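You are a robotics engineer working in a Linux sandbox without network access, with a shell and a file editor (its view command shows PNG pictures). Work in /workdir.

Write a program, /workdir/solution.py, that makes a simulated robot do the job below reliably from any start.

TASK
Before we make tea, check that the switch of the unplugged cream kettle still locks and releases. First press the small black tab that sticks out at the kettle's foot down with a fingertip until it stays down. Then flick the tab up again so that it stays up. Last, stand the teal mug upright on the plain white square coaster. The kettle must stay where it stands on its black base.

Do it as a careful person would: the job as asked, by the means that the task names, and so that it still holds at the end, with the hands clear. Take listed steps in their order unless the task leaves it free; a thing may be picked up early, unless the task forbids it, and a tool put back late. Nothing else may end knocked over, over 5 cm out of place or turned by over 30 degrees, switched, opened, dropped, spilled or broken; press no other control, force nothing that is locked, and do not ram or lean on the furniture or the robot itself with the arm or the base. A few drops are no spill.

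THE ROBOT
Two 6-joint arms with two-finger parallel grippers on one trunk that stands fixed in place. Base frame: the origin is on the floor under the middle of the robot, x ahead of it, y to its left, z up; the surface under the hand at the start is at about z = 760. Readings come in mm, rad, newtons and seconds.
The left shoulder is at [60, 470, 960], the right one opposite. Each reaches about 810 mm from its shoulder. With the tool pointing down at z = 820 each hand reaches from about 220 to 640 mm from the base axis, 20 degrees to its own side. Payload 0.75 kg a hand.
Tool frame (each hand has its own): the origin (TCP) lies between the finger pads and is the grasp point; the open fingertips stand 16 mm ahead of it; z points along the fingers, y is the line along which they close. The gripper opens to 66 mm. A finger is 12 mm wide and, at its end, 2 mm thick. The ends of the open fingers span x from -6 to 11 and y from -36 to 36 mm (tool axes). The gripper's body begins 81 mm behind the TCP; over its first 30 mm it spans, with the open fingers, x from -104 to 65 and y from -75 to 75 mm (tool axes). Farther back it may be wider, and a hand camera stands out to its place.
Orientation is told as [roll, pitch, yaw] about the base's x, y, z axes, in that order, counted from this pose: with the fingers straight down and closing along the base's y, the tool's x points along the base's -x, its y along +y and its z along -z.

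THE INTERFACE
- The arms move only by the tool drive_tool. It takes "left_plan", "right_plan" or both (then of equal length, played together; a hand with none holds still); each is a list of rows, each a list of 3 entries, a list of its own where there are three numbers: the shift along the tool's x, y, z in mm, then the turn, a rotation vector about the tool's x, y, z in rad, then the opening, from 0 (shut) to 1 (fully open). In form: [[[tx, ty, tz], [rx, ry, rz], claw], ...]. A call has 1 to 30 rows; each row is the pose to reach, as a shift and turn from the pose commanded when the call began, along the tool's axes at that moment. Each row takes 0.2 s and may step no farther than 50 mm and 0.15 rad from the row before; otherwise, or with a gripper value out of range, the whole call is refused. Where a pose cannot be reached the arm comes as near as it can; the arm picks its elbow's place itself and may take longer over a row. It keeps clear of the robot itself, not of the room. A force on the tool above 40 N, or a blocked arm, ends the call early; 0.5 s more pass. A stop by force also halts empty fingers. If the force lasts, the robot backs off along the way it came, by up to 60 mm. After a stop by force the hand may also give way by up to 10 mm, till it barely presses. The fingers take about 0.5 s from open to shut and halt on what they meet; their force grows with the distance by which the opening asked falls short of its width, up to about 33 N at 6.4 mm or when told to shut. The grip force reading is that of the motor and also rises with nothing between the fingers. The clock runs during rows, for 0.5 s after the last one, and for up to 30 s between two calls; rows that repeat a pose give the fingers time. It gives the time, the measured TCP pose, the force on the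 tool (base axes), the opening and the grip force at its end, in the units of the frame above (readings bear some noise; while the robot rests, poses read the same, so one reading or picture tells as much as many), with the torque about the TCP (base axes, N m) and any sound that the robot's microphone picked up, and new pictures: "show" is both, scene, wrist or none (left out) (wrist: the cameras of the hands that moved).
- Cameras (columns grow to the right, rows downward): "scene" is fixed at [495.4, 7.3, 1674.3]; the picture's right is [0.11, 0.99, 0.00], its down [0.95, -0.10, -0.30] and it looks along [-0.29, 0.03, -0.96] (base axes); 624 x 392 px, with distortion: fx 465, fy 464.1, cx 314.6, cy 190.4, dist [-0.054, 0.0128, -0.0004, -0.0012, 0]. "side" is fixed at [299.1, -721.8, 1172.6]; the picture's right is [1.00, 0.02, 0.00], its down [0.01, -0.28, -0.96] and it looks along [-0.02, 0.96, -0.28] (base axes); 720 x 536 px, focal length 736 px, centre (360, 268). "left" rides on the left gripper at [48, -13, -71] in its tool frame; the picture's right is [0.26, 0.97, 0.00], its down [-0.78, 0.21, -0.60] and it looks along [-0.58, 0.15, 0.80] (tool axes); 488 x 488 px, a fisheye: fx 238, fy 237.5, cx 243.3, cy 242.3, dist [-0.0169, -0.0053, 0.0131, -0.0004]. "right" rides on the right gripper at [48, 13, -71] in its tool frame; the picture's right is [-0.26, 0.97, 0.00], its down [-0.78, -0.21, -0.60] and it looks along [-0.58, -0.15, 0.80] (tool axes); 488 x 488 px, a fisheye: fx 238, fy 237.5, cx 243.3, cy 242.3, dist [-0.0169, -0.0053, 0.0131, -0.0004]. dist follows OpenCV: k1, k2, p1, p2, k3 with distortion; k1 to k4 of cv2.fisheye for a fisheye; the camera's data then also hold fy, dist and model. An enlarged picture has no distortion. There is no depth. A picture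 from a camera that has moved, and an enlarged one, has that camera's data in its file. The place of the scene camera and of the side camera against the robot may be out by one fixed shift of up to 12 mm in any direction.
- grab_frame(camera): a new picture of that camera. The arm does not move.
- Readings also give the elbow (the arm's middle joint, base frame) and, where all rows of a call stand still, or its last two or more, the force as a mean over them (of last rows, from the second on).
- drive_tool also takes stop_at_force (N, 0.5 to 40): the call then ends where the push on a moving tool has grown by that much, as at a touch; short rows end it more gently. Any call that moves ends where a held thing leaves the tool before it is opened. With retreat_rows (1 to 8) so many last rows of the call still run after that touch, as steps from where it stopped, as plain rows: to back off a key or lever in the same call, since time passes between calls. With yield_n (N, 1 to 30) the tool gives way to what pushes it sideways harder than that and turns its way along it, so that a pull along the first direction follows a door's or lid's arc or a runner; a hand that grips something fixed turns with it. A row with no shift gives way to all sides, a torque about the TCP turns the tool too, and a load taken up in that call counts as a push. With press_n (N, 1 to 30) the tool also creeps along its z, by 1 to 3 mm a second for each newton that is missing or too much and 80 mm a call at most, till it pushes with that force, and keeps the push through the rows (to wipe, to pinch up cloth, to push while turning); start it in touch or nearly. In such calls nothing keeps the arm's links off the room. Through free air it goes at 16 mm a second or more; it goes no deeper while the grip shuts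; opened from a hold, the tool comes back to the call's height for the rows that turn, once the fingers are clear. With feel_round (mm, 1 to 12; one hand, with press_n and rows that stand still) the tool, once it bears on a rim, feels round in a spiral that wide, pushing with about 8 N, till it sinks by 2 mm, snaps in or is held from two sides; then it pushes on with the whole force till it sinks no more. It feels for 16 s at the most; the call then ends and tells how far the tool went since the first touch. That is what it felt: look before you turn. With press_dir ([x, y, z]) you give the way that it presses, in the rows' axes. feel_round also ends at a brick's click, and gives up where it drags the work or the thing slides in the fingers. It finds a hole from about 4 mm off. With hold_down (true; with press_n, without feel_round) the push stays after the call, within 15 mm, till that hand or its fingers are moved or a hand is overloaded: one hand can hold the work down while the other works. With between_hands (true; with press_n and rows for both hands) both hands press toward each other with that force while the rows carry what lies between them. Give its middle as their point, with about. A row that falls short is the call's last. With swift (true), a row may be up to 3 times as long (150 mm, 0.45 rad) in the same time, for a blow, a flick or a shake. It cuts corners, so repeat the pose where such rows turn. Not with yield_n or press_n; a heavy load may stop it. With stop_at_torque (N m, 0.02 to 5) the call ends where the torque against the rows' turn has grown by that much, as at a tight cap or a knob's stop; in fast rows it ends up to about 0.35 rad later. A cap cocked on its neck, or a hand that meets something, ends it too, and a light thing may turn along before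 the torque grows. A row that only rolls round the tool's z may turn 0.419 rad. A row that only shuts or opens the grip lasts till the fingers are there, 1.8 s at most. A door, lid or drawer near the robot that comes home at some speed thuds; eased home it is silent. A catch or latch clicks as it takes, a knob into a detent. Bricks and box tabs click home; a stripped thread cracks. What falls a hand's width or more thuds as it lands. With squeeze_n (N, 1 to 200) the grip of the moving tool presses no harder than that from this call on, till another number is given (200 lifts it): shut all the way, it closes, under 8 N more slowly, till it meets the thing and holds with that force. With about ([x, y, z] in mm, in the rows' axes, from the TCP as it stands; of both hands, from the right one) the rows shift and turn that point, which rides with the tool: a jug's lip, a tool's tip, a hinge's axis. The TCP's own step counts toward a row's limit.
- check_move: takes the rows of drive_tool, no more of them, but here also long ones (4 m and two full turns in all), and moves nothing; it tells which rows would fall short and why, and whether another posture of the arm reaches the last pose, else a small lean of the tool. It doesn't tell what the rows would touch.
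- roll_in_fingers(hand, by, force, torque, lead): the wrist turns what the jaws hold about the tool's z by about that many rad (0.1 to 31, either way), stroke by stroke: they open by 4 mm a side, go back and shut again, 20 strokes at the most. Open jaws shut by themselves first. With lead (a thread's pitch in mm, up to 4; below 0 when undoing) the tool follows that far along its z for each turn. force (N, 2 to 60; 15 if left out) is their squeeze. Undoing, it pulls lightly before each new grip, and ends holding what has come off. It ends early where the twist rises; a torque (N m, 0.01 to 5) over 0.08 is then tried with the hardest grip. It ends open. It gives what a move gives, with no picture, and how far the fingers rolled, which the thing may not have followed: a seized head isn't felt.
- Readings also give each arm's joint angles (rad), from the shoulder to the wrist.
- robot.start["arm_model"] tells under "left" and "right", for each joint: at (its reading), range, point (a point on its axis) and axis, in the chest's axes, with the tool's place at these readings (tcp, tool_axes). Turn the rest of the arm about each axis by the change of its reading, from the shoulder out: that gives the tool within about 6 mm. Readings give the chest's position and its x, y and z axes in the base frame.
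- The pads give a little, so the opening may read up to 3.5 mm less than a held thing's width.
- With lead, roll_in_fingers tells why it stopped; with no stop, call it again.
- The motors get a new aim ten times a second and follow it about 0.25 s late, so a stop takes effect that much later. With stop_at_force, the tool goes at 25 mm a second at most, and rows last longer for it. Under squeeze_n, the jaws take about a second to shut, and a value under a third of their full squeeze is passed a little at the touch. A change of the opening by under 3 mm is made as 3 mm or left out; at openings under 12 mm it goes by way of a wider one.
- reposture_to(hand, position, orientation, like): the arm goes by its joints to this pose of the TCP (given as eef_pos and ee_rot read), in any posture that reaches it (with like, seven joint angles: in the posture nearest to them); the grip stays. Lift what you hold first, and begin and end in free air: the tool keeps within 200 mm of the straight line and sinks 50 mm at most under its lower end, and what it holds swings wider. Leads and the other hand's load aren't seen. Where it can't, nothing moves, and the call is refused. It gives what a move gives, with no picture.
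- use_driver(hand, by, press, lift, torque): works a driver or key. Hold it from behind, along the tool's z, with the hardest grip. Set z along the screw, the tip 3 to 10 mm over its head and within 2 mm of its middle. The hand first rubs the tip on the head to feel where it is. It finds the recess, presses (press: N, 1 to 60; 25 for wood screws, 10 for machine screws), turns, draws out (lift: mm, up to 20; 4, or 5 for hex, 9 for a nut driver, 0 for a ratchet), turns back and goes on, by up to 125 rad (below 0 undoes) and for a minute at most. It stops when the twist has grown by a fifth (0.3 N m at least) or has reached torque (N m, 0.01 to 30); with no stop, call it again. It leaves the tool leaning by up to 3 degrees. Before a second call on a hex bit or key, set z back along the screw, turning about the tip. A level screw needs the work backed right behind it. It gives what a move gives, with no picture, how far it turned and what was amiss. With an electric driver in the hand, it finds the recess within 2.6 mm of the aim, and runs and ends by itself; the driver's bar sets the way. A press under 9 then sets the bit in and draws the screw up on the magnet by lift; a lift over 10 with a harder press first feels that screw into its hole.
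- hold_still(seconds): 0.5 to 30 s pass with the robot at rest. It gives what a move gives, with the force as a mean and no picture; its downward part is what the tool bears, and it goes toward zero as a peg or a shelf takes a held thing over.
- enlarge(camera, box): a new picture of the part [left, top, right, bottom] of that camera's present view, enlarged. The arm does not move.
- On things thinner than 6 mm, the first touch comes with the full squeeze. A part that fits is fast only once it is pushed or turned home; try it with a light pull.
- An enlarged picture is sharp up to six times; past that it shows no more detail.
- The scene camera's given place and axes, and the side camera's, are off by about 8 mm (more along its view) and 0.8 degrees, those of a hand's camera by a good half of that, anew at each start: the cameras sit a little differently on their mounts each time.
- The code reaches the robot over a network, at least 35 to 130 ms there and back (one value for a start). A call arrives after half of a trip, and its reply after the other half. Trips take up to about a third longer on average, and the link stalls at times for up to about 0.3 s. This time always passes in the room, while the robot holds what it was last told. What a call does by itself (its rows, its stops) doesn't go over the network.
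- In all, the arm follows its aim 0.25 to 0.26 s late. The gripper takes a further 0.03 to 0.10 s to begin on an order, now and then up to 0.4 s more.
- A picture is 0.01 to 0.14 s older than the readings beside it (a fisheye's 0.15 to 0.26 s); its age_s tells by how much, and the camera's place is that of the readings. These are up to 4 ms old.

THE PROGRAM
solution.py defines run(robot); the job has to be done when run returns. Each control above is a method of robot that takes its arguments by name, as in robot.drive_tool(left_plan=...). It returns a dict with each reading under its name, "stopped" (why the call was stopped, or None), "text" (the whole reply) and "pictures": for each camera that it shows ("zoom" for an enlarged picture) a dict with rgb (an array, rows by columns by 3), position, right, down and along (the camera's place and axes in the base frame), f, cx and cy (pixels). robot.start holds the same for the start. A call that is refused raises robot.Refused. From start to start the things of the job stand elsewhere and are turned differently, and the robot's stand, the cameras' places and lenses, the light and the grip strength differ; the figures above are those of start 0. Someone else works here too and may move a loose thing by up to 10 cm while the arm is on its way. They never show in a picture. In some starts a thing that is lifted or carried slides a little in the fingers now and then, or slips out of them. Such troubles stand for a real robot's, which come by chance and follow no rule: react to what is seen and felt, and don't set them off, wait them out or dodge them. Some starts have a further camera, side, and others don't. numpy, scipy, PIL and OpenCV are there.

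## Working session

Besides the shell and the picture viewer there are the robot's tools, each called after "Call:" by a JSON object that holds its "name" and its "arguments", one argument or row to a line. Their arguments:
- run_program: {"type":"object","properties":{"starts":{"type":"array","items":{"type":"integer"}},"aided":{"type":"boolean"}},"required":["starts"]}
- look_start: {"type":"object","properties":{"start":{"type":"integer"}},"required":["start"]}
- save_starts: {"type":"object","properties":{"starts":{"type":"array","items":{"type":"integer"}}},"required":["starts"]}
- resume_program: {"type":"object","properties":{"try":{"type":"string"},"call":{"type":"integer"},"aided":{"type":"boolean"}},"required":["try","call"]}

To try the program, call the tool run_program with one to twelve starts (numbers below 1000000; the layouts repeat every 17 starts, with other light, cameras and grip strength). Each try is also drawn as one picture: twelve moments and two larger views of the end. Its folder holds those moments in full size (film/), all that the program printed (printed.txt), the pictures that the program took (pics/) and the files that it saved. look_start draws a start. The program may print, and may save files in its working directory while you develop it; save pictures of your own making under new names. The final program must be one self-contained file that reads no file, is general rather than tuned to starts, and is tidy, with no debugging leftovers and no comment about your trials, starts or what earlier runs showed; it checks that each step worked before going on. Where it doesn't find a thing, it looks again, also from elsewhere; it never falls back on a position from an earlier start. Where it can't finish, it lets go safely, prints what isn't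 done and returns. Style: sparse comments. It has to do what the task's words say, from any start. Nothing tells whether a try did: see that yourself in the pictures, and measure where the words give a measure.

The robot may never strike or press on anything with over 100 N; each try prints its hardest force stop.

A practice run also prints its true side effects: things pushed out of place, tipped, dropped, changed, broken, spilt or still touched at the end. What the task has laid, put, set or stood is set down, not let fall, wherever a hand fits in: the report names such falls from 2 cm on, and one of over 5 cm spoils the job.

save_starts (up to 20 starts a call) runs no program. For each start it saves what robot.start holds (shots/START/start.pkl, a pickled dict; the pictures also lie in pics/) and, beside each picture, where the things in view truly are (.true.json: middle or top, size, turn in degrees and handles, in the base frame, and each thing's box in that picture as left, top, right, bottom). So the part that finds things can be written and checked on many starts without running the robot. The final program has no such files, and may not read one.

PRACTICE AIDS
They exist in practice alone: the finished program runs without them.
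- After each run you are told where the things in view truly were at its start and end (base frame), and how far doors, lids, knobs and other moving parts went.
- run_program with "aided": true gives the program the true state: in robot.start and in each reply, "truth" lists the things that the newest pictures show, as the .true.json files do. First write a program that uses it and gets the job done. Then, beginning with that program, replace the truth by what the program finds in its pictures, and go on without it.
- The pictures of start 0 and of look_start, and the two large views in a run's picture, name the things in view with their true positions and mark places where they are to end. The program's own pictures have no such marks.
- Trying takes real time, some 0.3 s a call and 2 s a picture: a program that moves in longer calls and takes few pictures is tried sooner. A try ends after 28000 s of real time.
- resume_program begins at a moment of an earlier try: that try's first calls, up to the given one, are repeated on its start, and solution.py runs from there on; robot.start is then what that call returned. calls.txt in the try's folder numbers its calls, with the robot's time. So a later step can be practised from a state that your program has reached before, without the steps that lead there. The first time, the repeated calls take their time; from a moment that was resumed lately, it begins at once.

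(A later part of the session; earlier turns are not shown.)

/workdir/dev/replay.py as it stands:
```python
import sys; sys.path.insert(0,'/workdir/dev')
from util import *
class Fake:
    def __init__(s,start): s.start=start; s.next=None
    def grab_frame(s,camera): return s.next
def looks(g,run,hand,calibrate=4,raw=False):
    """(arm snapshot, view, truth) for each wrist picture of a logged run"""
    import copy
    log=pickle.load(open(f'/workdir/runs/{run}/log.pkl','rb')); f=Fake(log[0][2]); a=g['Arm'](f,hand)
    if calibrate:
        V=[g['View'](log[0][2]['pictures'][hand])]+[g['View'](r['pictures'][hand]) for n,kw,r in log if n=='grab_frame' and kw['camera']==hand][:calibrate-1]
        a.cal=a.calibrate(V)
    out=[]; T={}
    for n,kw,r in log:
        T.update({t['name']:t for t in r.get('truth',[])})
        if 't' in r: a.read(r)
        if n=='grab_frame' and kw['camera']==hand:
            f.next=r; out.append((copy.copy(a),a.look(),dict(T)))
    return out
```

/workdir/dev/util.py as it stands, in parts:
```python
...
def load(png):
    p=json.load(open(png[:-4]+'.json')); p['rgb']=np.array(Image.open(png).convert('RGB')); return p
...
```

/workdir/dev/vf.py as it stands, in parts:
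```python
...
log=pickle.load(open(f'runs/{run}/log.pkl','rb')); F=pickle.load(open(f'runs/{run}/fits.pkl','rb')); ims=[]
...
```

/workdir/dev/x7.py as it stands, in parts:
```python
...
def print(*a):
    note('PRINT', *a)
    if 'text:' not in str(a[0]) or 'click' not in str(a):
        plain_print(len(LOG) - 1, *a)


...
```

Call:
{"name": "run_program", "arguments": {
  "starts": [126,131,132,133,134,135,111,112,113,116,117,118]
}}

```text
start 126: the program ran to its end; ended at 332 s after 93 calls; force stops 0; side effects: none; picture: runs/013_start126/film.png
truly, at the start (base frame, mm): kettle switch middle [447.0, 119.0, 798.0], turned to 0.0 degrees (shut 0.0, open 14.0); mug middle [390.0, -164.0, 807.0], turned -13.0 degrees; blank coaster middle [460.0, 37.0, 762.0], turned -8.0 degrees; kettle lid middle [403.0, 220.0, 975.0], turned to -0.0 degrees (shut 0.0, open 82.0); kettle middle [431.0, 217.0, 874.0], turned -5.0 degrees; kettle base middle [400.0, 220.0, 771.0], turned -5.0 degrees; kettle cord middle [394.0, 373.0, 769.0]; gift tag middle [580.0, 50.0, 761.0], turned -86.0 degrees; gift tag middle [580.0, -20.0, 761.0], turned -88.0 degrees
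truly, at the end (base frame, mm): kettle switch middle [447.0, 119.0, 798.0], turned to 0.0 degrees (shut 0.0, open 14.0); mug middle [390.0, -164.0, 807.0], turned -13.0 degrees; blank coaster middle [460.0, 37.0, 762.0], turned -8.0 degrees; kettle lid middle [403.0, 220.0, 975.0], turned to -0.0 degrees (shut 0.0, open 82.0); kettle plug middle [440.0, 420.0, 774.0], turned -90.0 degrees; kettle cord middle [394.0, 373.0, 769.0]; kettle middle [431.0, 217.0, 874.0], turned -5.0 degrees; tape dispenser middle [570.0, -430.0, 796.0], turned -90.0 degrees; seal press lever middle [687.0, 480.0, 912.0], turned to -0.0 degrees (shut 0.0, open 38.0); kettle base middle [400.0, 220.0, 771.0], turned -5.0 degrees; foil press power switch middle [655.0, -463.0, 796.0], slid to 0.0 (shut 0.0, open 12.0)
truly, parts that move: kettle switch turns from 0 (shut) to 14 (open) degrees: 0 at the start, 0 to 0 on the way, 0 at the end; kettle lid turns from 0 (shut) to 82 (open) degrees: -0 at the start, -0 to -0 on the way, -0 at the end; seal press lever turns from 0 (shut) to 38 (open) degrees: -0 at the start, -0 to -0 on the way, -0 at the end; foil press power switch slides from 0 (shut) to 12 (open) mm: 0 at the start, 0 to 0 on the way, 0 at the end
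14 the hand's camera does not make out the kettle
24 the hand's camera does not make out the kettle
33 the hand's camera does not make out the kettle
42 the hand's camera does not make out the kettle
52 the hand's camera does not make out the kettle
62 the hand's camera does not make out the kettle
71 the hand's camera does not make out the kettle
80 the hand's camera does not make out the kettle
90 the hand's camera does not make out the kettle
93 not done: press the tab down; flick the tab up; stand the mug on the coaster

start 131: the program ran to its end; ended at 136 s after 98 calls; force stops 0; side effects: none; picture: runs/013_start131/film.png
truly, at the start (base frame, mm): kettle switch middle [447.0, 119.0, 798.0], turned to 0.0 degrees (shut 0.0, open 14.0); mug middle [366.0, -177.0, 807.0], turned -113.0 degrees; blank coaster middle [392.0, -11.0, 762.0], turned -164.0 degrees; kettle lid middle [403.0, 220.0, 975.0], turned to -0.0 degrees (shut 0.0, open 82.0); kettle middle [431.0, 217.0, 874.0], turned -5.0 degrees; kettle base middle [400.0, 220.0, 771.0], turned -5.0 degrees; kettle cord middle [394.0, 373.0, 769.0]; gift tag middle [580.0, 50.0, 761.0], turned -86.0 degrees; kettle plug middle [440.0, 420.0, 774.0], turned -90.0 degrees; gift tag middle [580.0, -20.0, 761.0], turned -88.0 degrees
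truly, at the end (base frame, mm): kettle switch middle [447.0, 119.0, 798.0], turned to 0.0 degrees (shut 0.0, open 14.0); mug middle [391.0, -26.0, 811.0], turned -102.0 degrees; blank coaster middle [392.0, -11.0, 762.0], turned -164.0 degrees; kettle lid middle [404.0, 220.0, 975.0], turned to -0.0 degrees (shut 0.0, open 82.0); kettle plug middle [440.0, 420.0, 774.0], turned -90.0 degrees; kettle cord middle [394.0, 373.0, 769.0]; kettle middle [431.0, 217.0, 874.0], turned -5.0 degrees; tape dispenser middle [570.0, -430.0, 796.0], turned -90.0 degrees; seal press lever middle [687.0, 480.0, 912.0], turned to -0.0 degrees (shut 0.0, open 38.0); kettle base middle [400.0, 220.0, 771.0], turned -5.0 degrees; foil press power switch middle [655.0, -463.0, 796.0], slid to 0.0 (shut 0.0, open 12.0)
truly, parts that move: kettle switch turns from 0 (shut) to 14 (open) degrees: 0 at the start, 0 to 14 on the way, 0 at the end; kettle lid turns from 0 (shut) to 82 (open) degrees: -0 at the start, -0 to -0 on the way, -0 at the end; seal press lever turns from 0 (shut) to 38 (open) degrees: -0 at the start, -0 to -0 on the way, -0 at the end; foil press power switch slides from 0 (shut) to 12 (open) mm: 0 at the start, 0 to 0 on the way, 0 at the end; embosser plate slides from 0 (shut) to 185 (open) mm: 0 at the start, 0 to 0 on the way, 0 at the end
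98 done

start 132: the program ran to its end; ended at 171 s after 138 calls; force stops 0; side effects: none; picture: runs/013_start132/film.png
truly, at the start (base frame, mm): kettle switch middle [447.0, 69.0, 798.0], turned to 0.0 degrees (shut 0.0, open 14.0); mug middle [457.0, -92.0, 807.0], turned -104.0 degrees; blank coaster middle [331.0, -184.0, 762.0], turned -51.0 degrees; kettle lid middle [403.0, 170.0, 975.0], turned to -0.0 degrees (shut 0.0, open 82.0); kettle middle [431.0, 167.0, 874.0], turned -5.0 degrees; kettle base middle [400.0, 170.0, 771.0], turned -5.0 degrees; kettle cord middle [394.0, 323.0, 769.0]; kettle plug middle [440.0, 370.0, 774.0], turned -90.0 degrees; gift tag middle [580.0, 0.0, 761.0], turned -86.0 degrees; gift tag middle [580.0, -70.0, 761.0], turned -88.0 degrees
truly, at the end (base frame, mm): kettle switch middle [448.0, 70.0, 798.0], turned to 0.0 degrees (shut 0.0, open 14.0); mug middle [328.0, -201.0, 811.0], turned -112.0 degrees; blank coaster middle [332.0, -184.0, 762.0], turned -51.0 degrees; kettle lid middle [404.0, 171.0, 975.0], turned to -0.0 degrees (shut 0.0, open 82.0); kettle plug middle [440.0, 370.0, 774.0], turned -90.0 degrees; kettle cord middle [394.0, 323.0, 769.0]; kettle middle [432.0, 168.0, 874.0], turned -5.0 degrees; tape dispenser middle [570.0, -480.0, 796.0], turned -90.0 degrees; seal press lever middle [687.0, 430.0, 912.0], turned to -0.0 degrees (shut 0.0, open 38.0); hole punch lever middle [687.0, 580.0, 883.0], turned to -0.0 degrees (shut 0.0, open 32.0); kettle base middle [400.0, 170.0, 771.0], turned -5.0 degrees
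truly, parts that move: kettle switch turns from 0 (shut) to 14 (open) degrees: 0 at the start, 0 to 14 on the way, 0 at the end; kettle lid turns from 0 (shut) to 82 (open) degrees: -0 at the start, -0 to -0 on the way, -0 at the end; seal press lever turns from 0 (shut) to 38 (open) degrees: -0 at the start, -0 to -0 on the way, -0 at the end; hole punch lever turns from 0 (shut) to 32 (open) degrees: -0 at the start, -0 to -0 on the way, -0 at the end; embosser plate slides from 0 (shut) to 185 (open) mm: 0 at the start, 0 to 0 on the way, 0 at the end; embosser roller turns from 0 (shut) to 360 (open) degrees: 0 at the start, 0 to 0 on the way, 0 at the end; embosser crank turns from 0 (shut) to 800 (open) degrees: 0 at the start, 0 to 0 on the way, 0 at the end
138 done

start 133: the program ran to its end; ended at 122 s after 95 calls; force stops 0; side effects: none; picture: runs/013_start133/film.png
truly, at the start (base frame, mm): kettle switch middle [397.0, 69.0, 798.0], turned to 0.0 degrees (shut 0.0, open 14.0); mug middle [441.0, -170.0, 807.0], turned -50.0 degrees; blank coaster middle [270.0, -26.0, 762.0], turned 140.0 degrees; kettle lid middle [353.0, 170.0, 975.0], turned to -0.0 degrees (shut 0.0, open 82.0); kettle middle [381.0, 167.0, 874.0], turned -5.0 degrees; kettle base middle [350.0, 170.0, 771.0], turned -5.0 degrees; gift tag middle [530.0, -70.0, 761.0], turned -88.0 degrees; gift tag middle [530.0, 0.0, 761.0], turned -86.0 degrees; kettle cord middle [344.0, 323.0, 769.0]; kettle plug middle [390.0, 370.0, 774.0], turned -90.0 degrees; gift tag middle [645.0, 0.0, 761.0], turned -85.0 degrees; embosser plate middle [655.0, -270.0, 796.0], slid to 0.0 (shut 0.0, open 185.0); blank card middle [700.0, 115.0, 761.0], turned -89.0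 degrees
truly, at the end (base frame, mm): kettle switch middle [397.0, 69.0, 798.0], turned to 0.0 degrees (shut 0.0, open 14.0); mug middle [288.0, -30.0, 811.0], turned -25.0 degrees; blank coaster middle [270.0, -26.0, 762.0], turned 140.0 degrees; kettle lid middle [354.0, 170.0, 975.0], turned to -0.0 degrees (shut 0.0, open 82.0); kettle plug middle [390.0, 370.0, 774.0], turned -90.0 degrees; kettle cord middle [344.0, 323.0, 769.0]; seal press lever middle [637.0, 430.0, 912.0], turned to -0.0 degrees (shut 0.0, open 38.0); tape dispenser middle [520.0, -480.0, 796.0], turned -90.0 degrees; kettle middle [381.0, 167.0, 874.0], turned -5.0 degrees; hole punch lever middle [637.0, 580.0, 883.0], turned to -0.0 degrees (shut 0.0, open 32.0); foil press power switch middle [605.0, -513.0, 796.0], slid to 0.0 (shut 0.0, open 12.0); kettle base middle [350.0, 170.0, 771.0], turned -5.0 degrees
truly, parts that move: kettle switch turns from 0 (shut) to 14 (open) degrees: 0 at the start, 0 to 14 on the way, 0 at the end; kettle lid turns from 0 (shut) to 82 (open) degrees: -0 at the start, -0 to -0 on the way, -0 at the end; embosser plate slides from 0 (shut) to 185 (open) mm: 0 at the start, 0 to 0 on the way, 0 at the end; hole punch lever turns from 0 (shut) to 32 (open) degrees: -0 at the start, -0 to -0 on the way, -0 at the end; seal press lever turns from 0 (shut) to 38 (open) degrees: -0 at the start, -0 to -0 on the way, -0 at the end; foil press power switch slides from 0 (shut) to 12 (open) mm: 0 at the start, 0 to 0 on the way, 0 at the end; embosser roller turns from 0 (shut) to 360 (open) degrees: 0 at the start, 0 to 0 on the way, 0 at the end
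95 done

start 134: the program ran to its end; ended at 138 s after 96 calls; force stops 0; side effects: none; picture: runs/013_start134/film.png
truly, at the start (base frame, mm): kettle switch middle [397.0, 169.0, 798.0], turned to 0.0 degrees (shut 0.0, open 14.0); mug middle [477.0, -94.0, 807.0], turned 162.0 degrees; blank coaster middle [270.0, -14.0, 762.0], turned 151.0 degrees; kettle lid middle [354.0, 270.0, 975.0], turned to -0.0 degrees (shut 0.0, open 82.0); kettle middle [381.0, 267.0, 874.0], turned -5.0 degrees; gift tag middle [530.0, 30.0, 761.0], turned -88.0 degrees; gift tag middle [530.0, 100.0, 761.0], turned -86.0 degrees; kettle base middle [350.0, 270.0, 771.0], turned -5.0 degrees; embosser plate middle [655.0, -170.0, 796.0], slid to 0.0 (shut 0.0, open 185.0); kettle cord middle [345.0, 423.0, 769.0]; tape dispenser middle [520.0, -380.0, 796.0], turned -90.0 degrees; gift tag middle [645.0, 100.0, 761.0], turned -85.0 degrees; kettle plug middle [390.0, 470.0, 774.0], turned -90.0 degrees
truly, at the end (base frame, mm): kettle switch middle [397.0, 169.0, 798.0], turned to 0.0 degrees (shut 0.0, open 14.0); mug middle [251.0, -11.0, 811.0], turned -174.0 degrees; blank coaster middle [270.0, -13.0, 762.0], turned 151.0 degrees; kettle lid middle [354.0, 270.0, 975.0], turned to -0.0 degrees (shut 0.0, open 82.0); kettle middle [381.0, 267.0, 874.0], turned -5.0 degrees; kettle plug middle [390.0, 470.0, 774.0], turned -90.0 degrees; seal press lever middle [637.0, 530.0, 912.0], turned to -0.0 degrees (shut 0.0, open 38.0); kettle base middle [350.0, 270.0, 771.0], turned -5.0 degrees; tape dispenser middle [520.0, -380.0, 796.0], turned -90.0 degrees; foil press power switch middle [605.0, -413.0, 796.0], slid to 0.0 (shut 0.0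, open 12.0); hole punch lever middle [638.0, 680.0, 883.0], turned to -0.0 degrees (shut 0.0, open 32.0)
truly, parts that move: kettle switch turns from 0 (shut) to 14 (open) degrees: 0 at the start, 0 to 14 on the way, 0 at the end; kettle lid turns from 0 (shut) to 82 (open) degrees: -0 at the start, -0 to -0 on the way, -0 at the end; embosser plate slides from 0 (shut) to 185 (open) mm: 0 at the start, 0 to 0 on the way, 0 at the end; seal press lever turns from 0 (shut) to 38 (open) degrees: -0 at the start, -0 to -0 on the way, -0 at the end; hole punch lever turns from 0 (shut) to 32 (open) degrees: -0 at the start, -0 to -0 on the way, -0 at the end; foil press power switch slides from 0 (shut) to 12 (open) mm: 0 at the start, 0 to 0 on the way, 0 at the end; embosser crank turns from 0 (shut) to 800 (open) degrees: 0 at the start, 0 to 0 on the way, 0 at the end; embosser roller turns from 0 (shut) to 360 (open) degrees: 0 at the start, 0 to 0 on the way, 0 at the end
96 done

start 135: the program ran to its end; ended at 130 s after 90 calls; force stops 0; side effects: none; picture: runs/013_start135/film.png
truly, at the start (base frame, mm): kettle switch middle [397.0, 169.0, 798.0], turned to 0.0 degrees (shut 0.0, open 14.0); mug middle [350.0, -110.0, 807.0], turned -145.0 degrees; blank coaster middle [359.0, 42.0, 762.0], turned 4.0 degrees; kettle lid middle [354.0, 270.0, 975.0], turned to -0.0 degrees (shut 0.0, open 82.0); kettle middle [381.0, 267.0, 874.0], turned -5.0 degrees; kettle base middle [350.0, 270.0, 771.0], turned -5.0 degrees; gift tag middle [530.0, 30.0, 761.0], turned -88.0 degrees; gift tag middle [530.0, 100.0, 761.0], turned -86.0 degrees; kettle cord middle [345.0, 423.0, 769.0]
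truly, at the end (base frame, mm): kettle switch middle [397.0, 169.0, 798.0], turned to 0.0 degrees (shut 0.0, open 14.0); mug middle [349.0, 33.0, 811.0], turned -136.0 degrees; blank coaster middle [359.0, 42.0, 762.0], turned 4.0 degrees; kettle lid middle [354.0, 270.0, 975.0], turned to -0.0 degrees (shut 0.0, open 82.0); kettle middle [381.0, 267.0, 874.0], turned -5.0 degrees; kettle plug middle [390.0, 470.0, 774.0], turned -90.0 degrees; kettle cord middle [345.0, 423.0, 769.0]; seal press lever middle [637.0, 530.0, 912.0], turned to -0.0 degrees (shut 0.0, open 38.0); kettle base middle [350.0, 270.0, 771.0], turned -5.0 degrees; tape dispenser middle [520.0, -380.0, 796.0], turned -90.0 degrees; foil press power switch middle [605.0, -413.0, 796.0], slid to 0.0 (shut 0.0, open 12.0); hole punch lever middle [638.0, 680.0, 883.0], turned to -0.0 degrees (shut 0.0, open 32.0)
truly, parts that move: kettle switch turns from 0 (shut) to 14 (open) degrees: 0 at the start, 0 to 14 on the way, 0 at the end; kettle lid turns from 0 (shut) to 82 (open) degrees: -0 at the start, -0 to -0 on the way, -0 at the end; seal press lever turns from 0 (shut) to 38 (open) degrees: -0 at the start, -0 to -0 on the way, -0 at the end; hole punch lever turns from 0 (shut) to 32 (open) degrees: -0 at the start, -0 to -0 on the way, -0 at the end; foil press power switch slides from 0 (shut) to 12 (open) mm: 0 at the start, 0 to 0 on the way, 0 at the end; embosser plate slides from 0 (shut) to 185 (open) mm: 0 at the start, 0 to 0 on the way, 0 at the end; embosser roller turns from 0 (shut) to 360 (open) degrees: 0 at the start, 0 to 0 on the way, 0 at the end; card table right drawer slides from 0 (shut) to 360 (open) mm: 0 at the start, 0 to 0 on the way, 0 at the end
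90 done

start 111: the program ran to its end; ended at 132 s after 95 calls; force stops 0; side effects: none; picture: runs/013_start111/film.png
truly, at the start (base frame, mm): kettle switch middle [397.0, 119.0, 798.0], turned to 0.0 degrees (shut 0.0, open 14.0); mug middle [448.0, -189.0, 807.0], turned -143.0 degrees; blank coaster middle [404.0, 12.0, 762.0], turned 98.0 degrees; kettle lid middle [353.0, 220.0, 975.0], turned to -0.0 degrees (shut 0.0, open 82.0); kettle middle [381.0, 217.0, 874.0], turned -5.0 degrees; kettle base middle [350.0, 220.0, 771.0], turned -5.0 degrees; kettle cord middle [344.0, 373.0, 769.0]; kettle plug middle [390.0, 420.0, 774.0], turned -90.0 degrees; gift tag middle [530.0, 50.0, 761.0], turned -86.0 degrees; gift tag middle [530.0, -20.0, 761.0], turned -88.0 degrees
truly, at the end (base frame, mm): kettle switch middle [397.0, 119.0, 798.0], turned to 0.0 degrees (shut 0.0, open 14.0); mug middle [397.0, -1.0, 811.0], turned -121.0 degrees; blank coaster middle [404.0, 12.0, 762.0], turned 98.0 degrees; kettle lid middle [353.0, 220.0, 975.0], turned to -0.0 degrees (shut 0.0, open 82.0); kettle plug middle [390.0, 420.0, 774.0], turned -90.0 degrees; kettle cord middle [344.0, 373.0, 769.0]; kettle middle [381.0, 217.0, 874.0], turned -5.0 degrees; seal press lever middle [637.0, 480.0, 912.0], turned to -0.0 degrees (shut 0.0, open 38.0); tape dispenser middle [520.0, -430.0, 796.0], turned -90.0 degrees; kettle base middle [350.0, 220.0, 771.0], turned -5.0 degrees; hole punch lever middle [637.0, 630.0, 883.0], turned to -0.0 degrees (shut 0.0, open 32.0)
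truly, parts that move: kettle switch turns from 0 (shut) to 14 (open) degrees: 0 at the start, 0 to 14 on the way, 0 at the end; kettle lid turns from 0 (shut) to 82 (open) degrees: -0 at the start, -0 to -0 on the way, -0 at the end; seal press lever turns from 0 (shut) to 38 (open) degrees: -0 at the start, -0 to -0 on the way, -0 at the end; hole punch lever turns from 0 (shut) to 32 (open) degrees: -0 at the start, -0 to -0 on the way, -0 at the end; embosser plate slides from 0 (shut) to 185 (open) mm: 0 at the start, 0 to 0 on the way, 0 at the end; embosser roller turns from 0 (shut) to 360 (open) degrees: 0 at the start, 0 to 0 on the way, 0 at the end
95 done

start 112: the program ran to its end; ended at 131 s after 88 calls; force stops 0; side effects: none; picture: runs/013_start112/film.png
truly, at the start (base frame, mm): kettle switch middle [397.0, 119.0, 798.0], turned to 0.0 degrees (shut 0.0, open 14.0); mug middle [360.0, -147.0, 807.0], turned -166.0 degrees; blank coaster middle [288.0, -38.0, 762.0], turned -169.0 degrees; kettle lid middle [354.0, 220.0, 975.0], turned to -0.0 degrees (shut 0.0, open 82.0); kettle middle [381.0, 217.0, 874.0], turned -5.0 degrees; kettle base middle [350.0, 220.0, 771.0], turned -5.0 degrees; kettle cord middle [345.0, 373.0, 769.0]; gift tag middle [530.0, 50.0, 761.0], turned -86.0 degrees; gift tag middle [530.0, -20.0, 761.0], turned -88.0 degrees; kettle plug middle [390.0, 420.0, 774.0], turned -90.0 degrees; gift tag middle [645.0, 50.0, 761.0], turned -85.0 degrees
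truly, at the end (base frame, mm): kettle switch middle [397.0, 119.0, 798.0], turned to 0.0 degrees (shut 0.0, open 14.0); mug middle [275.0, -45.0, 811.0], turned -154.0 degrees; blank coaster middle [288.0, -38.0, 762.0], turned -169.0 degrees; kettle lid middle [354.0, 220.0, 975.0], turned to -0.0 degrees (shut 0.0, open 82.0); kettle plug middle [390.0, 420.0, 774.0], turned -90.0 degrees; kettle cord middle [345.0, 373.0, 769.0]; kettle middle [381.0, 217.0, 874.0], turned -5.0 degrees; seal press lever middle [637.0, 480.0, 912.0], turned to -0.0 degrees (shut 0.0, open 38.0); tape dispenser middle [520.0, -430.0, 796.0], turned -90.0 degrees; kettle base middle [350.0, 220.0, 771.0], turned -5.0 degrees; foil press power switch middle [605.0, -463.0, 796.0], slid to 0.0 (shut 0.0, open 12.0); hole punch lever middle [638.0, 630.0, 883.0], turned to -0.0 degrees (shut 0.0, open 32.0)
truly, parts that move: kettle switch turns from 0 (shut) to 14 (open) degrees: 0 at the start, 0 to 14 on the way, 0 at the end; kettle lid turns from 0 (shut) to 82 (open) degrees: -0 at the start, -0 to -0 on the way, -0 at the end; seal press lever turns from 0 (shut) to 38 (open) degrees: -0 at the start, -0 to -0 on the way, -0 at the end; hole punch lever turns from 0 (shut) to 32 (open) degrees: -0 at the start, -0 to -0 on the way, -0 at the end; foil press power switch slides from 0 (shut) to 12 (open) mm: 0 at the start, 0 to 0 on the way, 0 at the end; embosser plate slides from 0 (shut) to 185 (open) mm: 0 at the start, 0 to 0 on the way, 0 at the end; embosser roller turns from 0 (shut) to 360 (open) degrees: 0 at the start, 0 to 0 on the way, 0 at the end
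88 done

start 113: the program ran to its end; ended at 126 s after 84 calls; force stops 0; side effects: none; picture: runs/013_start113/film.png
truly, at the start (base frame, mm): kettle switch middle [447.0, 119.0, 798.0], turned to 0.0 degrees (shut 0.0, open 14.0); mug middle [403.0, -165.0, 807.0], turned -91.0 degrees; blank coaster middle [409.0, -23.0, 762.0], turned -85.0 degrees; kettle lid middle [403.0, 220.0, 975.0], turned to -0.0 degrees (shut 0.0, open 82.0); kettle middle [431.0, 217.0, 874.0], turned -5.0 degrees; kettle base middle [400.0, 220.0, 771.0], turned -5.0 degrees; kettle cord middle [394.0, 373.0, 769.0]; gift tag middle [580.0, -20.0, 761.0], turned -88.0 degrees; kettle plug middle [440.0, 420.0, 774.0], turned -90.0 degrees; gift tag middle [580.0, 50.0, 761.0], turned -86.0 degrees
truly, at the end (base frame, mm): kettle switch middle [447.0, 119.0, 798.0], turned to 0.0 degrees (shut 0.0, open 14.0); mug middle [410.0, -37.0, 811.0], turned -80.0 degrees; blank coaster middle [410.0, -23.0, 762.0], turned -85.0 degrees; kettle lid middle [403.0, 220.0, 975.0], turned to -0.0 degrees (shut 0.0, open 82.0); kettle plug middle [440.0, 420.0, 774.0], turned -90.0 degrees; kettle cord middle [394.0, 373.0, 769.0]; kettle middle [431.0, 217.0, 874.0], turned -5.0 degrees; tape dispenser middle [570.0, -430.0, 796.0], turned -90.0 degrees; seal press lever middle [687.0, 480.0, 912.0], turned to -0.0 degrees (shut 0.0, open 38.0); kettle base middle [400.0, 220.0, 771.0], turned -5.0 degrees
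truly, parts that move: kettle switch turns from 0 (shut) to 14 (open) degrees: 0 at the start, 0 to 14 on the way, 0 at the end; kettle lid turns from 0 (shut) to 82 (open) degrees: -0 at the start, -0 to -0 on the way, -0 at the end; seal press lever turns from 0 (shut) to 38 (open) degrees: -0 at the start, -0 to -0 on the way, -0 at the end; embosser plate slides from 0 (shut) to 185 (open) mm: 0 at the start, 0 to 0 on the way, 0 at the end; seal press ram slides from 0 (shut) to 16 (open) mm: -0 at the start, -0 to -0 on the way, -0 at the end; embosser roller turns from 0 (shut) to 360 (open) degrees: 0 at the start, 0 to 0 on the way, 0 at the end
84 done

start 116: the program ran to its end; ended at 133 s after 93 calls; force stops 0; side effects: none; picture: runs/013_start116/film.png
truly, at the start (base frame, mm): kettle switch middle [397.0, 69.0, 798.0], turned to 0.0 degrees (shut 0.0, open 14.0); mug middle [441.0, -170.0, 807.0], turned -50.0 degrees; blank coaster middle [270.0, -26.0, 762.0], turned 140.0 degrees; kettle lid middle [354.0, 170.0, 975.0], turned to -0.0 degrees (shut 0.0, open 82.0); kettle middle [381.0, 167.0, 874.0], turned -5.0 degrees; kettle base middle [350.0, 170.0, 771.0], turned -5.0 degrees; kettle cord middle [345.0, 323.0, 769.0]; gift tag middle [530.0, -70.0, 761.0], turned -88.0 degrees; kettle plug middle [390.0, 370.0, 774.0], turned -90.0 degrees; gift tag middle [530.0, 0.0, 761.0], turned -86.0 degrees; embosser plate middle [655.0, -270.0, 796.0], slid to 0.0 (shut 0.0, open 185.0); tape dispenser middle [520.0, -480.0, 796.0], turned -90.0 degrees; gift tag middle [645.0, 0.0, 761.0], turned -85.0 degrees; embosser roller middle [750.0, -270.0, 821.0], turned to 0.0 degrees (shut 0.0, open 360.0); seal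 press lever middle [637.0, 430.0, 912.0], turned to -0.0 degrees (shut 0.0, open 38.0); embosser middle [750.0, -270.0, 825.0], turned -90.0 degrees
truly, at the end (base frame, mm): kettle switch middle [397.0, 69.0, 798.0], turned to 0.0 degrees (shut 0.0, open 14.0); mug middle [288.0, -32.0, 811.0], turned -28.0 degrees; blank coaster middle [270.0, -26.0, 762.0], turned 140.0 degrees; kettle lid middle [354.0, 170.0, 975.0], turned to -0.0 degrees (shut 0.0, open 82.0); kettle plug middle [390.0, 370.0, 774.0], turned -90.0 degrees; kettle cord middle [345.0, 323.0, 769.0]; seal press lever middle [637.0, 430.0, 912.0], turned to -0.0 degrees (shut 0.0, open 38.0); tape dispenser middle [520.0, -480.0, 796.0], turned -90.0 degrees; kettle middle [381.0, 167.0, 874.0], turned -5.0 degrees; hole punch lever middle [638.0, 580.0, 883.0], turned to -0.0 degrees (shut 0.0, open 32.0); foil press power switch middle [605.0, -513.0, 796.0], slid to 0.0 (shut 0.0, open 12.0); kettle base middle [350.0, 170.0, 771.0], turned -5.0 degrees
truly, parts that move: kettle switch turns from 0 (shut) to 14 (open) degrees: 0 at the start, 0 to 14 on the way, 0 at the end; kettle lid turns from 0 (shut) to 82 (open) degrees: -0 at the start, -0 to -0 on the way, -0 at the end; embosser plate slides from 0 (shut) to 185 (open) mm: 0 at the start, 0 to 0 on the way, 0 at the end; embosser roller turns from 0 (shut) to 360 (open) degrees: 0 at the start, 0 to 0 on the way, 0 at the end; seal press lever turns from 0 (shut) to 38 (open) degrees: -0 at the start, -0 to -0 on the way, -0 at the end; hole punch lever turns from 0 (shut) to 32 (open) degrees: -0 at the start, -0 to -0 on the way, -0 at the end; seal press ram slides from 0 (shut) to 16 (open) mm: -0 at the start, -0 to -0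 on the way, -0 at the end; foil press power switch slides from 0 (shut) to 12 (open) mm: 0 at the start, 0 to 0 on the way, 0 at the end
93 done

start 117: the program ran to its end; ended at 154 s after 105 calls; force stops 0; side effects: none; picture: runs/013_start117/film.png
truly, at the start (base frame, mm): kettle switch middle [397.0, 169.0, 798.0], turned to 0.0 degrees (shut 0.0, open 14.0); mug middle [477.0, -94.0, 807.0], turned 162.0 degrees; blank coaster middle [270.0, -14.0, 762.0], turned 151.0 degrees; kettle lid middle [353.0, 270.0, 975.0], turned to -0.0 degrees (shut 0.0, open 82.0); kettle middle [381.0, 267.0, 874.0], turned -5.0 degrees; gift tag middle [530.0, 30.0, 761.0], turned -88.0 degrees; kettle base middle [350.0, 270.0, 771.0], turned -5.0 degrees; gift tag middle [530.0, 100.0, 761.0], turned -86.0 degrees; embosser plate middle [655.0, -170.0, 796.0], slid to 0.0 (shut 0.0, open 185.0); tape dispenser middle [520.0, -380.0, 796.0], turned -90.0 degrees; kettle cord middle [344.0, 423.0, 769.0]; gift tag middle [645.0, 100.0, 761.0], turned -85.0 degrees
truly, at the end (base frame, mm): kettle switch middle [397.0, 169.0, 798.0], turned to 0.0 degrees (shut 0.0, open 14.0); mug middle [251.0, -11.0, 811.0], turned -174.0 degrees; blank coaster middle [270.0, -14.0, 762.0], turned 151.0 degrees; kettle lid middle [354.0, 270.0, 975.0], turned to -0.0 degrees (shut 0.0, open 82.0); kettle middle [381.0, 267.0, 874.0], turned -5.0 degrees; kettle plug middle [390.0, 470.0, 774.0], turned -90.0 degrees; seal press lever middle [637.0, 530.0, 912.0], turned to -0.0 degrees (shut 0.0, open 38.0); kettle base middle [350.0, 270.0, 771.0], turned -5.0 degrees; tape dispenser middle [520.0, -380.0, 796.0], turned -90.0 degrees; foil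 press power switch middle [605.0, -413.0, 796.0], slid to 0.0 (shut 0.0, open 12.0); hole punch lever middle [637.0, 680.0, 883.0], turned to -0.0 degrees (shut 0.0, open 32.0)
truly, parts that move: kettle switch turns from 0 (shut) to 14 (open) degrees: 0 at the start, 0 to 14 on the way, 0 at the end; kettle lid turns from 0 (shut) to 82 (open) degrees: -0 at the start, -0 to -0 on the way, -0 at the end; embosser plate slides from 0 (shut) to 185 (open) mm: 0 at the start, 0 to 0 on the way, 0 at the end; seal press lever turns from 0 (shut) to 38 (open) degrees: -0 at the start, -0 to -0 on the way, -0 at the end; hole punch lever turns from 0 (shut) to 32 (open) degrees: -0 at the start, -0 to -0 on the way, -0 at the end; foil press power switch slides from 0 (shut) to 12 (open) mm: 0 at the start, 0 to 0 on the way, 0 at the end; embosser roller turns from 0 (shut) to 360 (open) degrees: 0 at the start, 0 to 0 on the way, 0 at the end; embosser crank turns from 0 (shut) to 800 (open) degrees: 0 at the start, 0 to 0 on the way, 0 at the end
105 done

start 118: the program ran to its end; ended at 138 s after 95 calls; force stops 0; side effects: none; picture: runs/013_start118/film.png
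truly, at the start (base frame, mm): kettle switch middle [397.0, 169.0, 798.0], turned to 0.0 degrees (shut 0.0, open 14.0); mug middle [350.0, -110.0, 807.0], turned -145.0 degrees; blank coaster middle [359.0, 42.0, 762.0], turned 4.0 degrees; kettle lid middle [354.0, 270.0, 975.0], turned to -0.0 degrees (shut 0.0, open 82.0); kettle middle [381.0, 267.0, 874.0], turned -5.0 degrees; kettle base middle [350.0, 270.0, 771.0], turned -5.0 degrees; kettle cord middle [345.0, 423.0, 769.0]; gift tag middle [530.0, 30.0, 761.0], turned -88.0 degrees; kettle plug middle [390.0, 470.0, 774.0], turned -90.0 degrees; gift tag middle [530.0, 100.0, 761.0], turned -86.0 degrees; embosser plate middle [655.0, -170.0, 796.0], slid to 0.0 (shut 0.0, open 185.0); tape dispenser middle [520.0, -380.0, 796.0], turned -90.0 degrees; seal press lever middle [637.0, 530.0, 912.0], turned to -0.0 degrees (shut 0.0, open 38.0); gift tag middle [645.0, 100.0, 761.0], turned -85.0 degrees
truly, at the end (base frame, mm): kettle switch middle [397.0, 169.0, 798.0], turned to 0.0 degrees (shut 0.0, open 14.0); mug middle [357.0, 28.0, 811.0], turned -108.0 degrees; blank coaster middle [360.0, 42.0, 762.0], turned 4.0 degrees; kettle lid middle [354.0, 270.0, 975.0], turned to -0.0 degrees (shut 0.0, open 82.0); kettle middle [381.0, 267.0, 874.0], turned -5.0 degrees; kettle plug middle [390.0, 470.0, 774.0], turned -90.0 degrees; kettle cord middle [345.0, 423.0, 769.0]; seal press lever middle [637.0, 530.0, 912.0], turned to -0.0 degrees (shut 0.0, open 38.0); kettle base middle [350.0, 270.0, 771.0], turned -5.0 degrees; tape dispenser middle [520.0, -380.0, 796.0], turned -90.0 degrees; foil press power switch middle [605.0, -413.0, 796.0], slid to 0.0 (shut 0.0, open 12.0); hole punch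 lever middle [638.0, 680.0, 883.0], turned to -0.0 degrees (shut 0.0, open 32.0)
truly, parts that move: kettle switch turns from 0 (shut) to 14 (open) degrees: 0 at the start, 0 to 14 on the way, 0 at the end; kettle lid turns from 0 (shut) to 82 (open) degrees: -0 at the start, -0 to -0 on the way, -0 at the end; embosser plate slides from 0 (shut) to 185 (open) mm: 0 at the start, 0 to 0 on the way, 0 at the end; seal press lever turns from 0 (shut) to 38 (open) degrees: -0 at the start, -0 to -0 on the way, -0 at the end; hole punch lever turns from 0 (shut) to 32 (open) degrees: -0 at the start, -0 to -0 on the way, -0 at the end; foil press power switch slides from 0 (shut) to 12 (open) mm: 0 at the start, 0 to 0 on the way, 0 at the end; embosser roller turns from 0 (shut) to 360 (open) degrees: 0 at the start, 0 to 0 on the way, 0 at the end; card table right drawer slides from 0 (shut) to 360 (open) mm: 0 at the start, 0 to 0 on the way, 0 at the end
95 done
```

```bash
cd /workdir && head -30 runs/013_start126/notes.txt; python dev/sum.py 013; cat dev/vf.py; ls runs/013_start126/pics | head -20
```

```text
4 cal left 0.9445608
8 cal right 1.0
9 survey [417.7 223.    0. ] 296.0 [ 394.6 -151.3  760. ] [479.4  41.3 764. ]
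13 tip [  55.6 -155.9  146.5] tilt 0.0 sup 0.52 0.07 n40 EXC
14 PRINT the hand's camera does not make out the kettle
18 survey [417.7 223.1   0. ] 296.0 [ 394.6 -151.3  760. ] [479.4  41.3 764. ]
23 tip [  56.  -154.8  146.4] tilt 0.0 sup 0.49 0.05 n40 EXC
24 PRINT the hand's camera does not make out the kettle
28 survey [417.6 223.1   0. ] 296.0 [ 394.6 -151.3  760. ] [479.4  41.3 764. ]
32 tip [  57.2 -158.2  147.3] tilt 0.0 sup 0.52 0.05 n40 EXC
33 PRINT the hand's camera does not make out the kettle
37 survey [417.7 223.2   0. ] 296.0 [ 394.6 -151.3  760. ] [479.4  41.3 764. ]
41 tip [  56.1 -156.5  147.5] tilt 0.0 sup 0.53 0.05 n40 EXC
42 PRINT the hand's camera does not make out the kettle
46 survey [417.7 223.2   0. ] 296.0 [ 394.6 -151.3  760. ] [479.4  41.3 764. ]
51 tip [  56.1 -155.3  146.6] tilt 0.0 sup 0.44 0.03 n40 EXC
52 PRINT the hand's camera does not make out the kettle
56 survey [417.6 223.2   0. ] 296.0 [ 394.6 -151.3  760. ] [479.4  41.3 764. ]
61 tip [  56.  -154.7  146.7] tilt 0.0 sup 0.41 0.01 n40 EXC
62 PRINT the hand's camera does not make out the kettle
66 survey [417.7 223.1   0. ] 296.0 [ 394.6 -151.3  760. ] [479.4  41.3 764. ]
70 tip [  57.5 -157.8  147.8] tilt 0.0 sup 0.43 0.04 n40 EXC
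71 PRINT the hand's camera does not make out the kettle
75 survey [417.6 223.    0. ] 296.0 [ 394.7 -151.3  760. ] [479.4  41.3 764. ]
79 tip [  56.7 -156.   144.7] tilt 0.0 sup 0.51 0.05 n40 EXC
80 PRINT the hand's camera does not make out the kettle
84 survey [417.6 223.1   0. ] 296.0 [ 394.6 -151.3  760. ] [479.4  41.3 764. ]
89 tip [  55.3 -154.5  145.6] tilt 0.0 sup 0.43 0.03 n40 EXC
90 PRINT the hand's camera does not make out the kettle
93 PRINT not done: press the tab down; flick the tab up; stand the mug on the coaster
013_start111 cal ['0.98', '0.93'] sw n22 min 0.81 mug n6 min 0.70 held min 0.60 depth (21, 6) ['[15.  36.4 54.7] -1']   []
013_start112 cal ['0.91', '0.93'] sw n20 min 0.83 mug n6 min 0.70 held min 0.56 depth (20, 19) ['[ 5.  33.5 49.6] -1']   []
013_start113 cal ['0.93', '0.93'] sw n19 min 0.64 mug n6 min 0.63 held min 0.48 depth (21, 20) ['[ 5.  41.9 50.9] -1']   []
013_start116 cal ['0.93', '0.93'] sw n19 min 0.82 mug n6 min 0.67 held min 0.79 depth (22, 21) ['[ 5.  42.5 66.2] -1']   []
013_start117 cal ['0.97', '0.92'] sw n20 min 0.80 mug n6 min 0.63 held min 0.50 depth (22, 21) ['[ 5.  26.7 50.8] 1']   []
013_start118 cal ['0.85', '0.91'] sw n22 min 0.83 mug n7 min 0.75 held min 0.62 depth (21, 21) ['[ 5.  50.  88.4] -1']   []
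013_start126 cal ['0.94', '1.0'] sw n9 min 0.41 mug n0 min 0.00 held min 0.00 depth [] []   ["14 PRINT the hand's camera does not make out the kettle", "24 PRINT the hand's camera does not make out the kettle", "33 PRINT the hand's camera does not make out the kettle", "42 PRINT the hand's camera does not make out the kettle", "52 PRINT the hand's camera does not make out the kettle", "62 PRINT the hand's camera does not make out the kettle", "71 PRINT the hand's camera does not make out the kettle", "80 PRINT the hand's camera does not make out the kettle", "90 PRINT the hand's camera does not make out the kettle", '93 PRINT not done: press the tab down; flick the tab up; stand the mug on the coaster']
013_start131 cal ['0.92', '0.97'] sw n23 min 0.71 mug n6 min 0.66 held min 0.56 depth (18, 8) ['[ 5.  44.3 53.6] -1']   []
013_start132 cal ['0.89', '1.0'] sw n23 min 0.81 mug n15 min 0.56 held min 0.47 depth (21, 12) ['[15.  64.8 45.4] -1', '[ 5.  31.5 46.6] -1']   []
013_start133 cal ['0.91', '1.0'] sw n22 min 0.74 mug n6 min 0.67 held min 0.78 depth (21, 19) ['[ 5.  40.6 64.4] -1']   []
013_start134 cal ['0.92', '1.0'] sw n19 min 0.86 mug n6 min 0.58 held min 0.50 depth (22, 22) ['[15.  40.8 63.5] 1']   []
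013_start135 cal ['0.95', '0.99'] sw n22 min 0.85 mug n6 min 0.74 held min 0.52 depth (22, 21) ['[ 5.  50.4 60. ] -1']   []
import sys; sys.path.insert(0,'dev')
from replay import *
g=lib('a','b'); 
run=sys.argv[1]; want=sys.argv[2:]
log=pickle.load(open(f'runs/{run}/log.pkl','rb')); F=pickle.load(open(f'runs/{run}/fits.pkl','rb')); ims=[]
class O: pass
for w in want:
    n=int(''.join(c for c in w if c.isdigit())); tag=''.join(c for c in w if c.isalpha())
    v=g['View'](next(iter(log[n][2]['pictures'].values())))
    fs=[f for f in F if f[-1]==n and f[0].startswith(tag)]
    if not fs: ims.append(show(v,None,label=w)); continue
    _,v.p,v.R,pts,used,hit,_=fs[0]; o=O(); o.points,o.used=pts,used
    ims.append(show(v,o,hit,label=w,mask=False))
mont(ims,min(3,len(ims)),520)
000_left.json
000_left.png
000_right.json
000_right.png
000_scene.json
000_scene.png
000_side.json
000_side.png
002_left.json
002_left.png
004_left.json
004_left.png
007_right.json
007_right.png
009_right.json
009_right.png
010_scene.json
010_scene.png
015_scene.json
015_scene.png
```

```bash
cd /workdir && cat dev/replay.py; python - <<'EOF'
import pickle
L=pickle.load(open('runs/013_start126/log.pkl','rb'))
for i,(n,kw,r) in enumerate(L[:16]): print(i,n,list(kw)[:2],list(r.get('pictures',{})))
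EOF
python dev/vf.py 013_start126 13 23 32
```

```text
import sys; sys.path.insert(0,'/workdir/dev')
from util import *
class Fake:
    def __init__(s,start): s.start=start; s.next=None
    def grab_frame(s,camera): return s.next
def looks(g,run,hand,calibrate=4,raw=False):
    """(arm snapshot, view, truth) for each wrist picture of a logged run"""
    import copy
    log=pickle.load(open(f'/workdir/runs/{run}/log.pkl','rb')); f=Fake(log[0][2]); a=g['Arm'](f,hand)
    if calibrate:
        V=[g['View'](log[0][2]['pictures'][hand])]+[g['View'](r['pictures'][hand]) for n,kw,r in log if n=='grab_frame' and kw['camera']==hand][:calibrate-1]
        a.cal=a.calibrate(V)
    out=[]; T={}
    for n,kw,r in log:
        T.update({t['name']:t for t in r.get('truth',[])})
        if 't' in r: a.read(r)
        if n=='grab_frame' and kw['camera']==hand:
            f.next=r; out.append((copy.copy(a),a.look(),dict(T)))
    return out
0 start [] ['scene', 'right', 'left', 'side']
1 drive_tool ['left_plan'] []
2 grab_frame ['camera'] ['left']
3 drive_tool ['left_plan'] []
4 grab_frame ['camera'] ['left']
5 drive_tool ['right_plan'] []
6 grab_frame ['camera'] ['right']
7 drive_tool ['right_plan'] []
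8 grab_frame ['camera'] ['right']
9 grab_frame ['camera'] ['scene']
10 drive_tool ['left_plan'] []
11 drive_tool ['left_plan'] []
12 grab_frame ['camera'] ['scene']
13 grab_frame ['camera'] ['left']
14 drive_tool ['left_plan'] []
15 drive_tool ['left_plan'] []
```

View /workdir/pics/a.png

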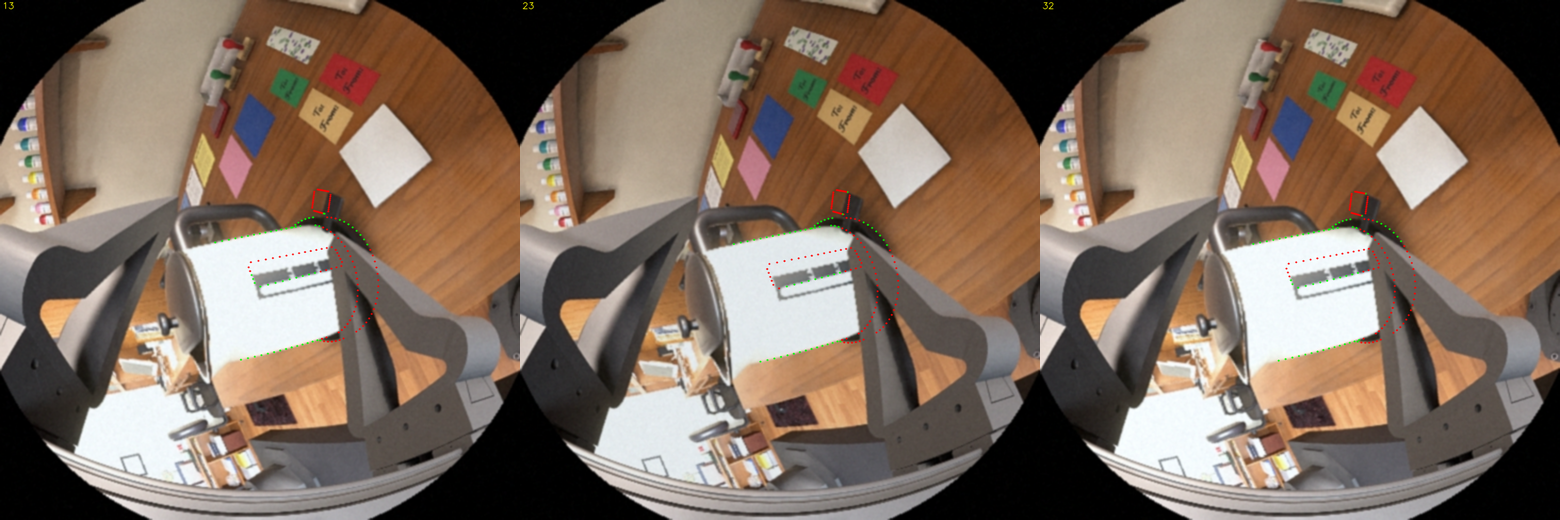

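```bash
cd /workdir && cat dev/util.py | head -40; nproc; python - <<'EOF'
import glob,numpy as np
rows=[]
for f in glob.glob('runs/01[0-3]*/notes.txt'):
    for i,l in enumerate(l for l in open(f) if ' tip ' in l and 'EXC' not in l):
        a=l.split('sup ')[1].split(); rows.append((float(a[0]),float(a[1]),int(a[2][1:]),i,f.split('/')[1],l.split()[0]))
print(len(rows)); print(sorted(rows)[:8]); print(sorted(rows,key=lambda r:r[1])[:12]); print(sorted(rows,key=lambda r:r[2])[:8])
print(sorted([r for r in rows if r[3]==0])[:8])
EOF
```

```text
import sys, glob, json, pickle, os
from PIL import Image
import numpy as np
np.set_printoptions(precision=2,suppress=True,linewidth=200)
def lib(*names):
    g={'__name__':'lib'}
    for n in names:
        f=glob.glob(f'/workdir/src/{n}_*.py')[0]; exec(compile(open(f).read(),f,'exec'),g)
    g.pop('__name__'); return g
def load(png):
    p=json.load(open(png[:-4]+'.json')); p['rgb']=np.array(Image.open(png).convert('RGB')); return p
def start(s): return pickle.load(open(f'/workdir/shots/{s}/start.pkl','rb'))
def truth(s):
    T={}
    for f in sorted(glob.glob(f'/workdir/shots/{s}/pics/*.true.json')):
        for t in json.load(open(f))['things']: T.setdefault(t['name'],t)
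    return T
def show(view,outline,hit=None,S=2,box=None,mask=True,label=None):
    import cv2
    im=np.clip(view.rgb,0,255).astype(np.uint8)
    if mask: im[view.clear==0]=im[view.clear==0]//2+np.array([0,0,60],np.uint8)
    im=cv2.resize(im,None,fx=S,fy=S,interpolation=cv2.INTER_CUBIC)
    if outline is not None:
      uv=view.project(outline.points)
      for i,(u,ok) in enumerate(zip(uv,outline.used&view.sees(uv))):
        if ok: cv2.circle(im,tuple(int(a) for a in np.round(((u+.5)*S-.5)*16)),20,(0,255,0) if hit is None or hit[i]>.5 else (255,0,0),-1,cv2.LINE_AA,4)
    if box=='auto':
        u=uv[outline.used&view.sees(uv)]; c=(u.min(0)+u.max(0))/2; h=(u.max(0)-u.min(0)).max()/2+12; box=[c[0]-h,c[1]-h,c[0]+h,c[1]+h]
    if box is not None: im=np.array(Image.fromarray(im).crop([int(b*S) for b in box]))
    if label: im=im.copy(); cv2.putText(im,label,(4,16),0,.55,(255,255,0),1,cv2.LINE_AA)
    return im
def mont(ims,cols,H,out='/workdir/pics/a.png'):
    ims=[Image.fromarray(i) for i in ims]; ims=[i.resize((int(i.width*H/i.height),H),Image.LANCZOS) for i in ims]; W=max(i.width for i in ims)
    M=Image.new('RGB',(W*cols,H*((len(ims)+cols-1)//cols)))
    for k,i in enumerate(ims): M.paste(i,((k%cols)*W,(k//cols)*H))
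    M.save(out)
def bundle(g,jobs,shape,ssig,reaches=(4,3,2,2,2),verbose=True):
    """jobs: list of dict(model=f(x,shape,full),x,sigma,prior). Joint fit of shared shape."""
    shape=np.array(shape,float); s0=shape.copy(); ssig=np.array(ssig,float); fr=np.flatnonzero(ssig)
    for reach in reaches:
2
735
[(0.64, 0.51, 22, 1, '013_start113', '16'), (0.66, 0.89, 19, 12, '010_start7', '38'), (0.69, 0.79, 11, 15, '012_start109', '45'), (0.69, 0.88, 16, 19, '010_start7', '52'), (0.69, 0.9, 22, 9, '013_start113', '32'), (0.69, 0.95, 19, 1, '012_start109', '17'), (0.7, 0.91, 21, 11, '010_start7', '36'), (0.7, 0.99, 17, 17, '013_start113', '48')]
[(0.88, 0.0, 0, 22, '010_start13', '97'), (0.91, 0.0, 0, 4, '012_start115', '55'), (0.91, 0.0, 0, 5, '012_start115', '57'), (0.94, 0.0, 0, 12, '012_start115', '71'), (0.96, 0.0, 0, 13, '012_start115', '73'), (0.92, 0.0, 0, 15, '012_start115', '77'), (0.9, 0.0, 0, 21, '012_start115', '89'), (0.88, 0.0, 0, 11, '013_start132', '77'), (0.89, 0.0, 0, 12, '013_start132', '79'), (0.86, 0.0, 0, 21, '013_start132', '97'), (0.91, 0.17, 1, 14, '012_start115', '75'), (0.85, 0.17, 1, 22, '012_start115', '91')]
[(0.88, 0.0, 0, 22, '010_start13', '97'), (0.91, 0.0, 0, 4, '012_start115', '55'), (0.91, 0.0, 0, 5, '012_start115', '57'), (0.94, 0.0, 0, 12, '012_start115', '71'), (0.96, 0.0, 0, 13, '012_start115', '73'), (0.92, 0.0, 0, 15, '012_start115', '77'), (0.9, 0.0, 0, 21, '012_start115', '89'), (0.88, 0.0, 0, 11, '013_start132', '77')]
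[(0.83, 0.78, 40, 0, '010_start7', '14'), (0.87, 1.0, 18, 0, '010_start13', '53'), (0.88, 0.81, 40, 0, '012_start109', '15'), (0.89, 0.81, 40, 0, '012_start103', '14'), (0.89, 0.81, 40, 0, '013_start111', '14'), (0.89, 0.82, 40, 0, '011_start31', '14'), (0.89, 0.82, 40, 0, '013_start112', '14'), (0.89, 0.83, 39, 0, '013_start113', '14')]
```

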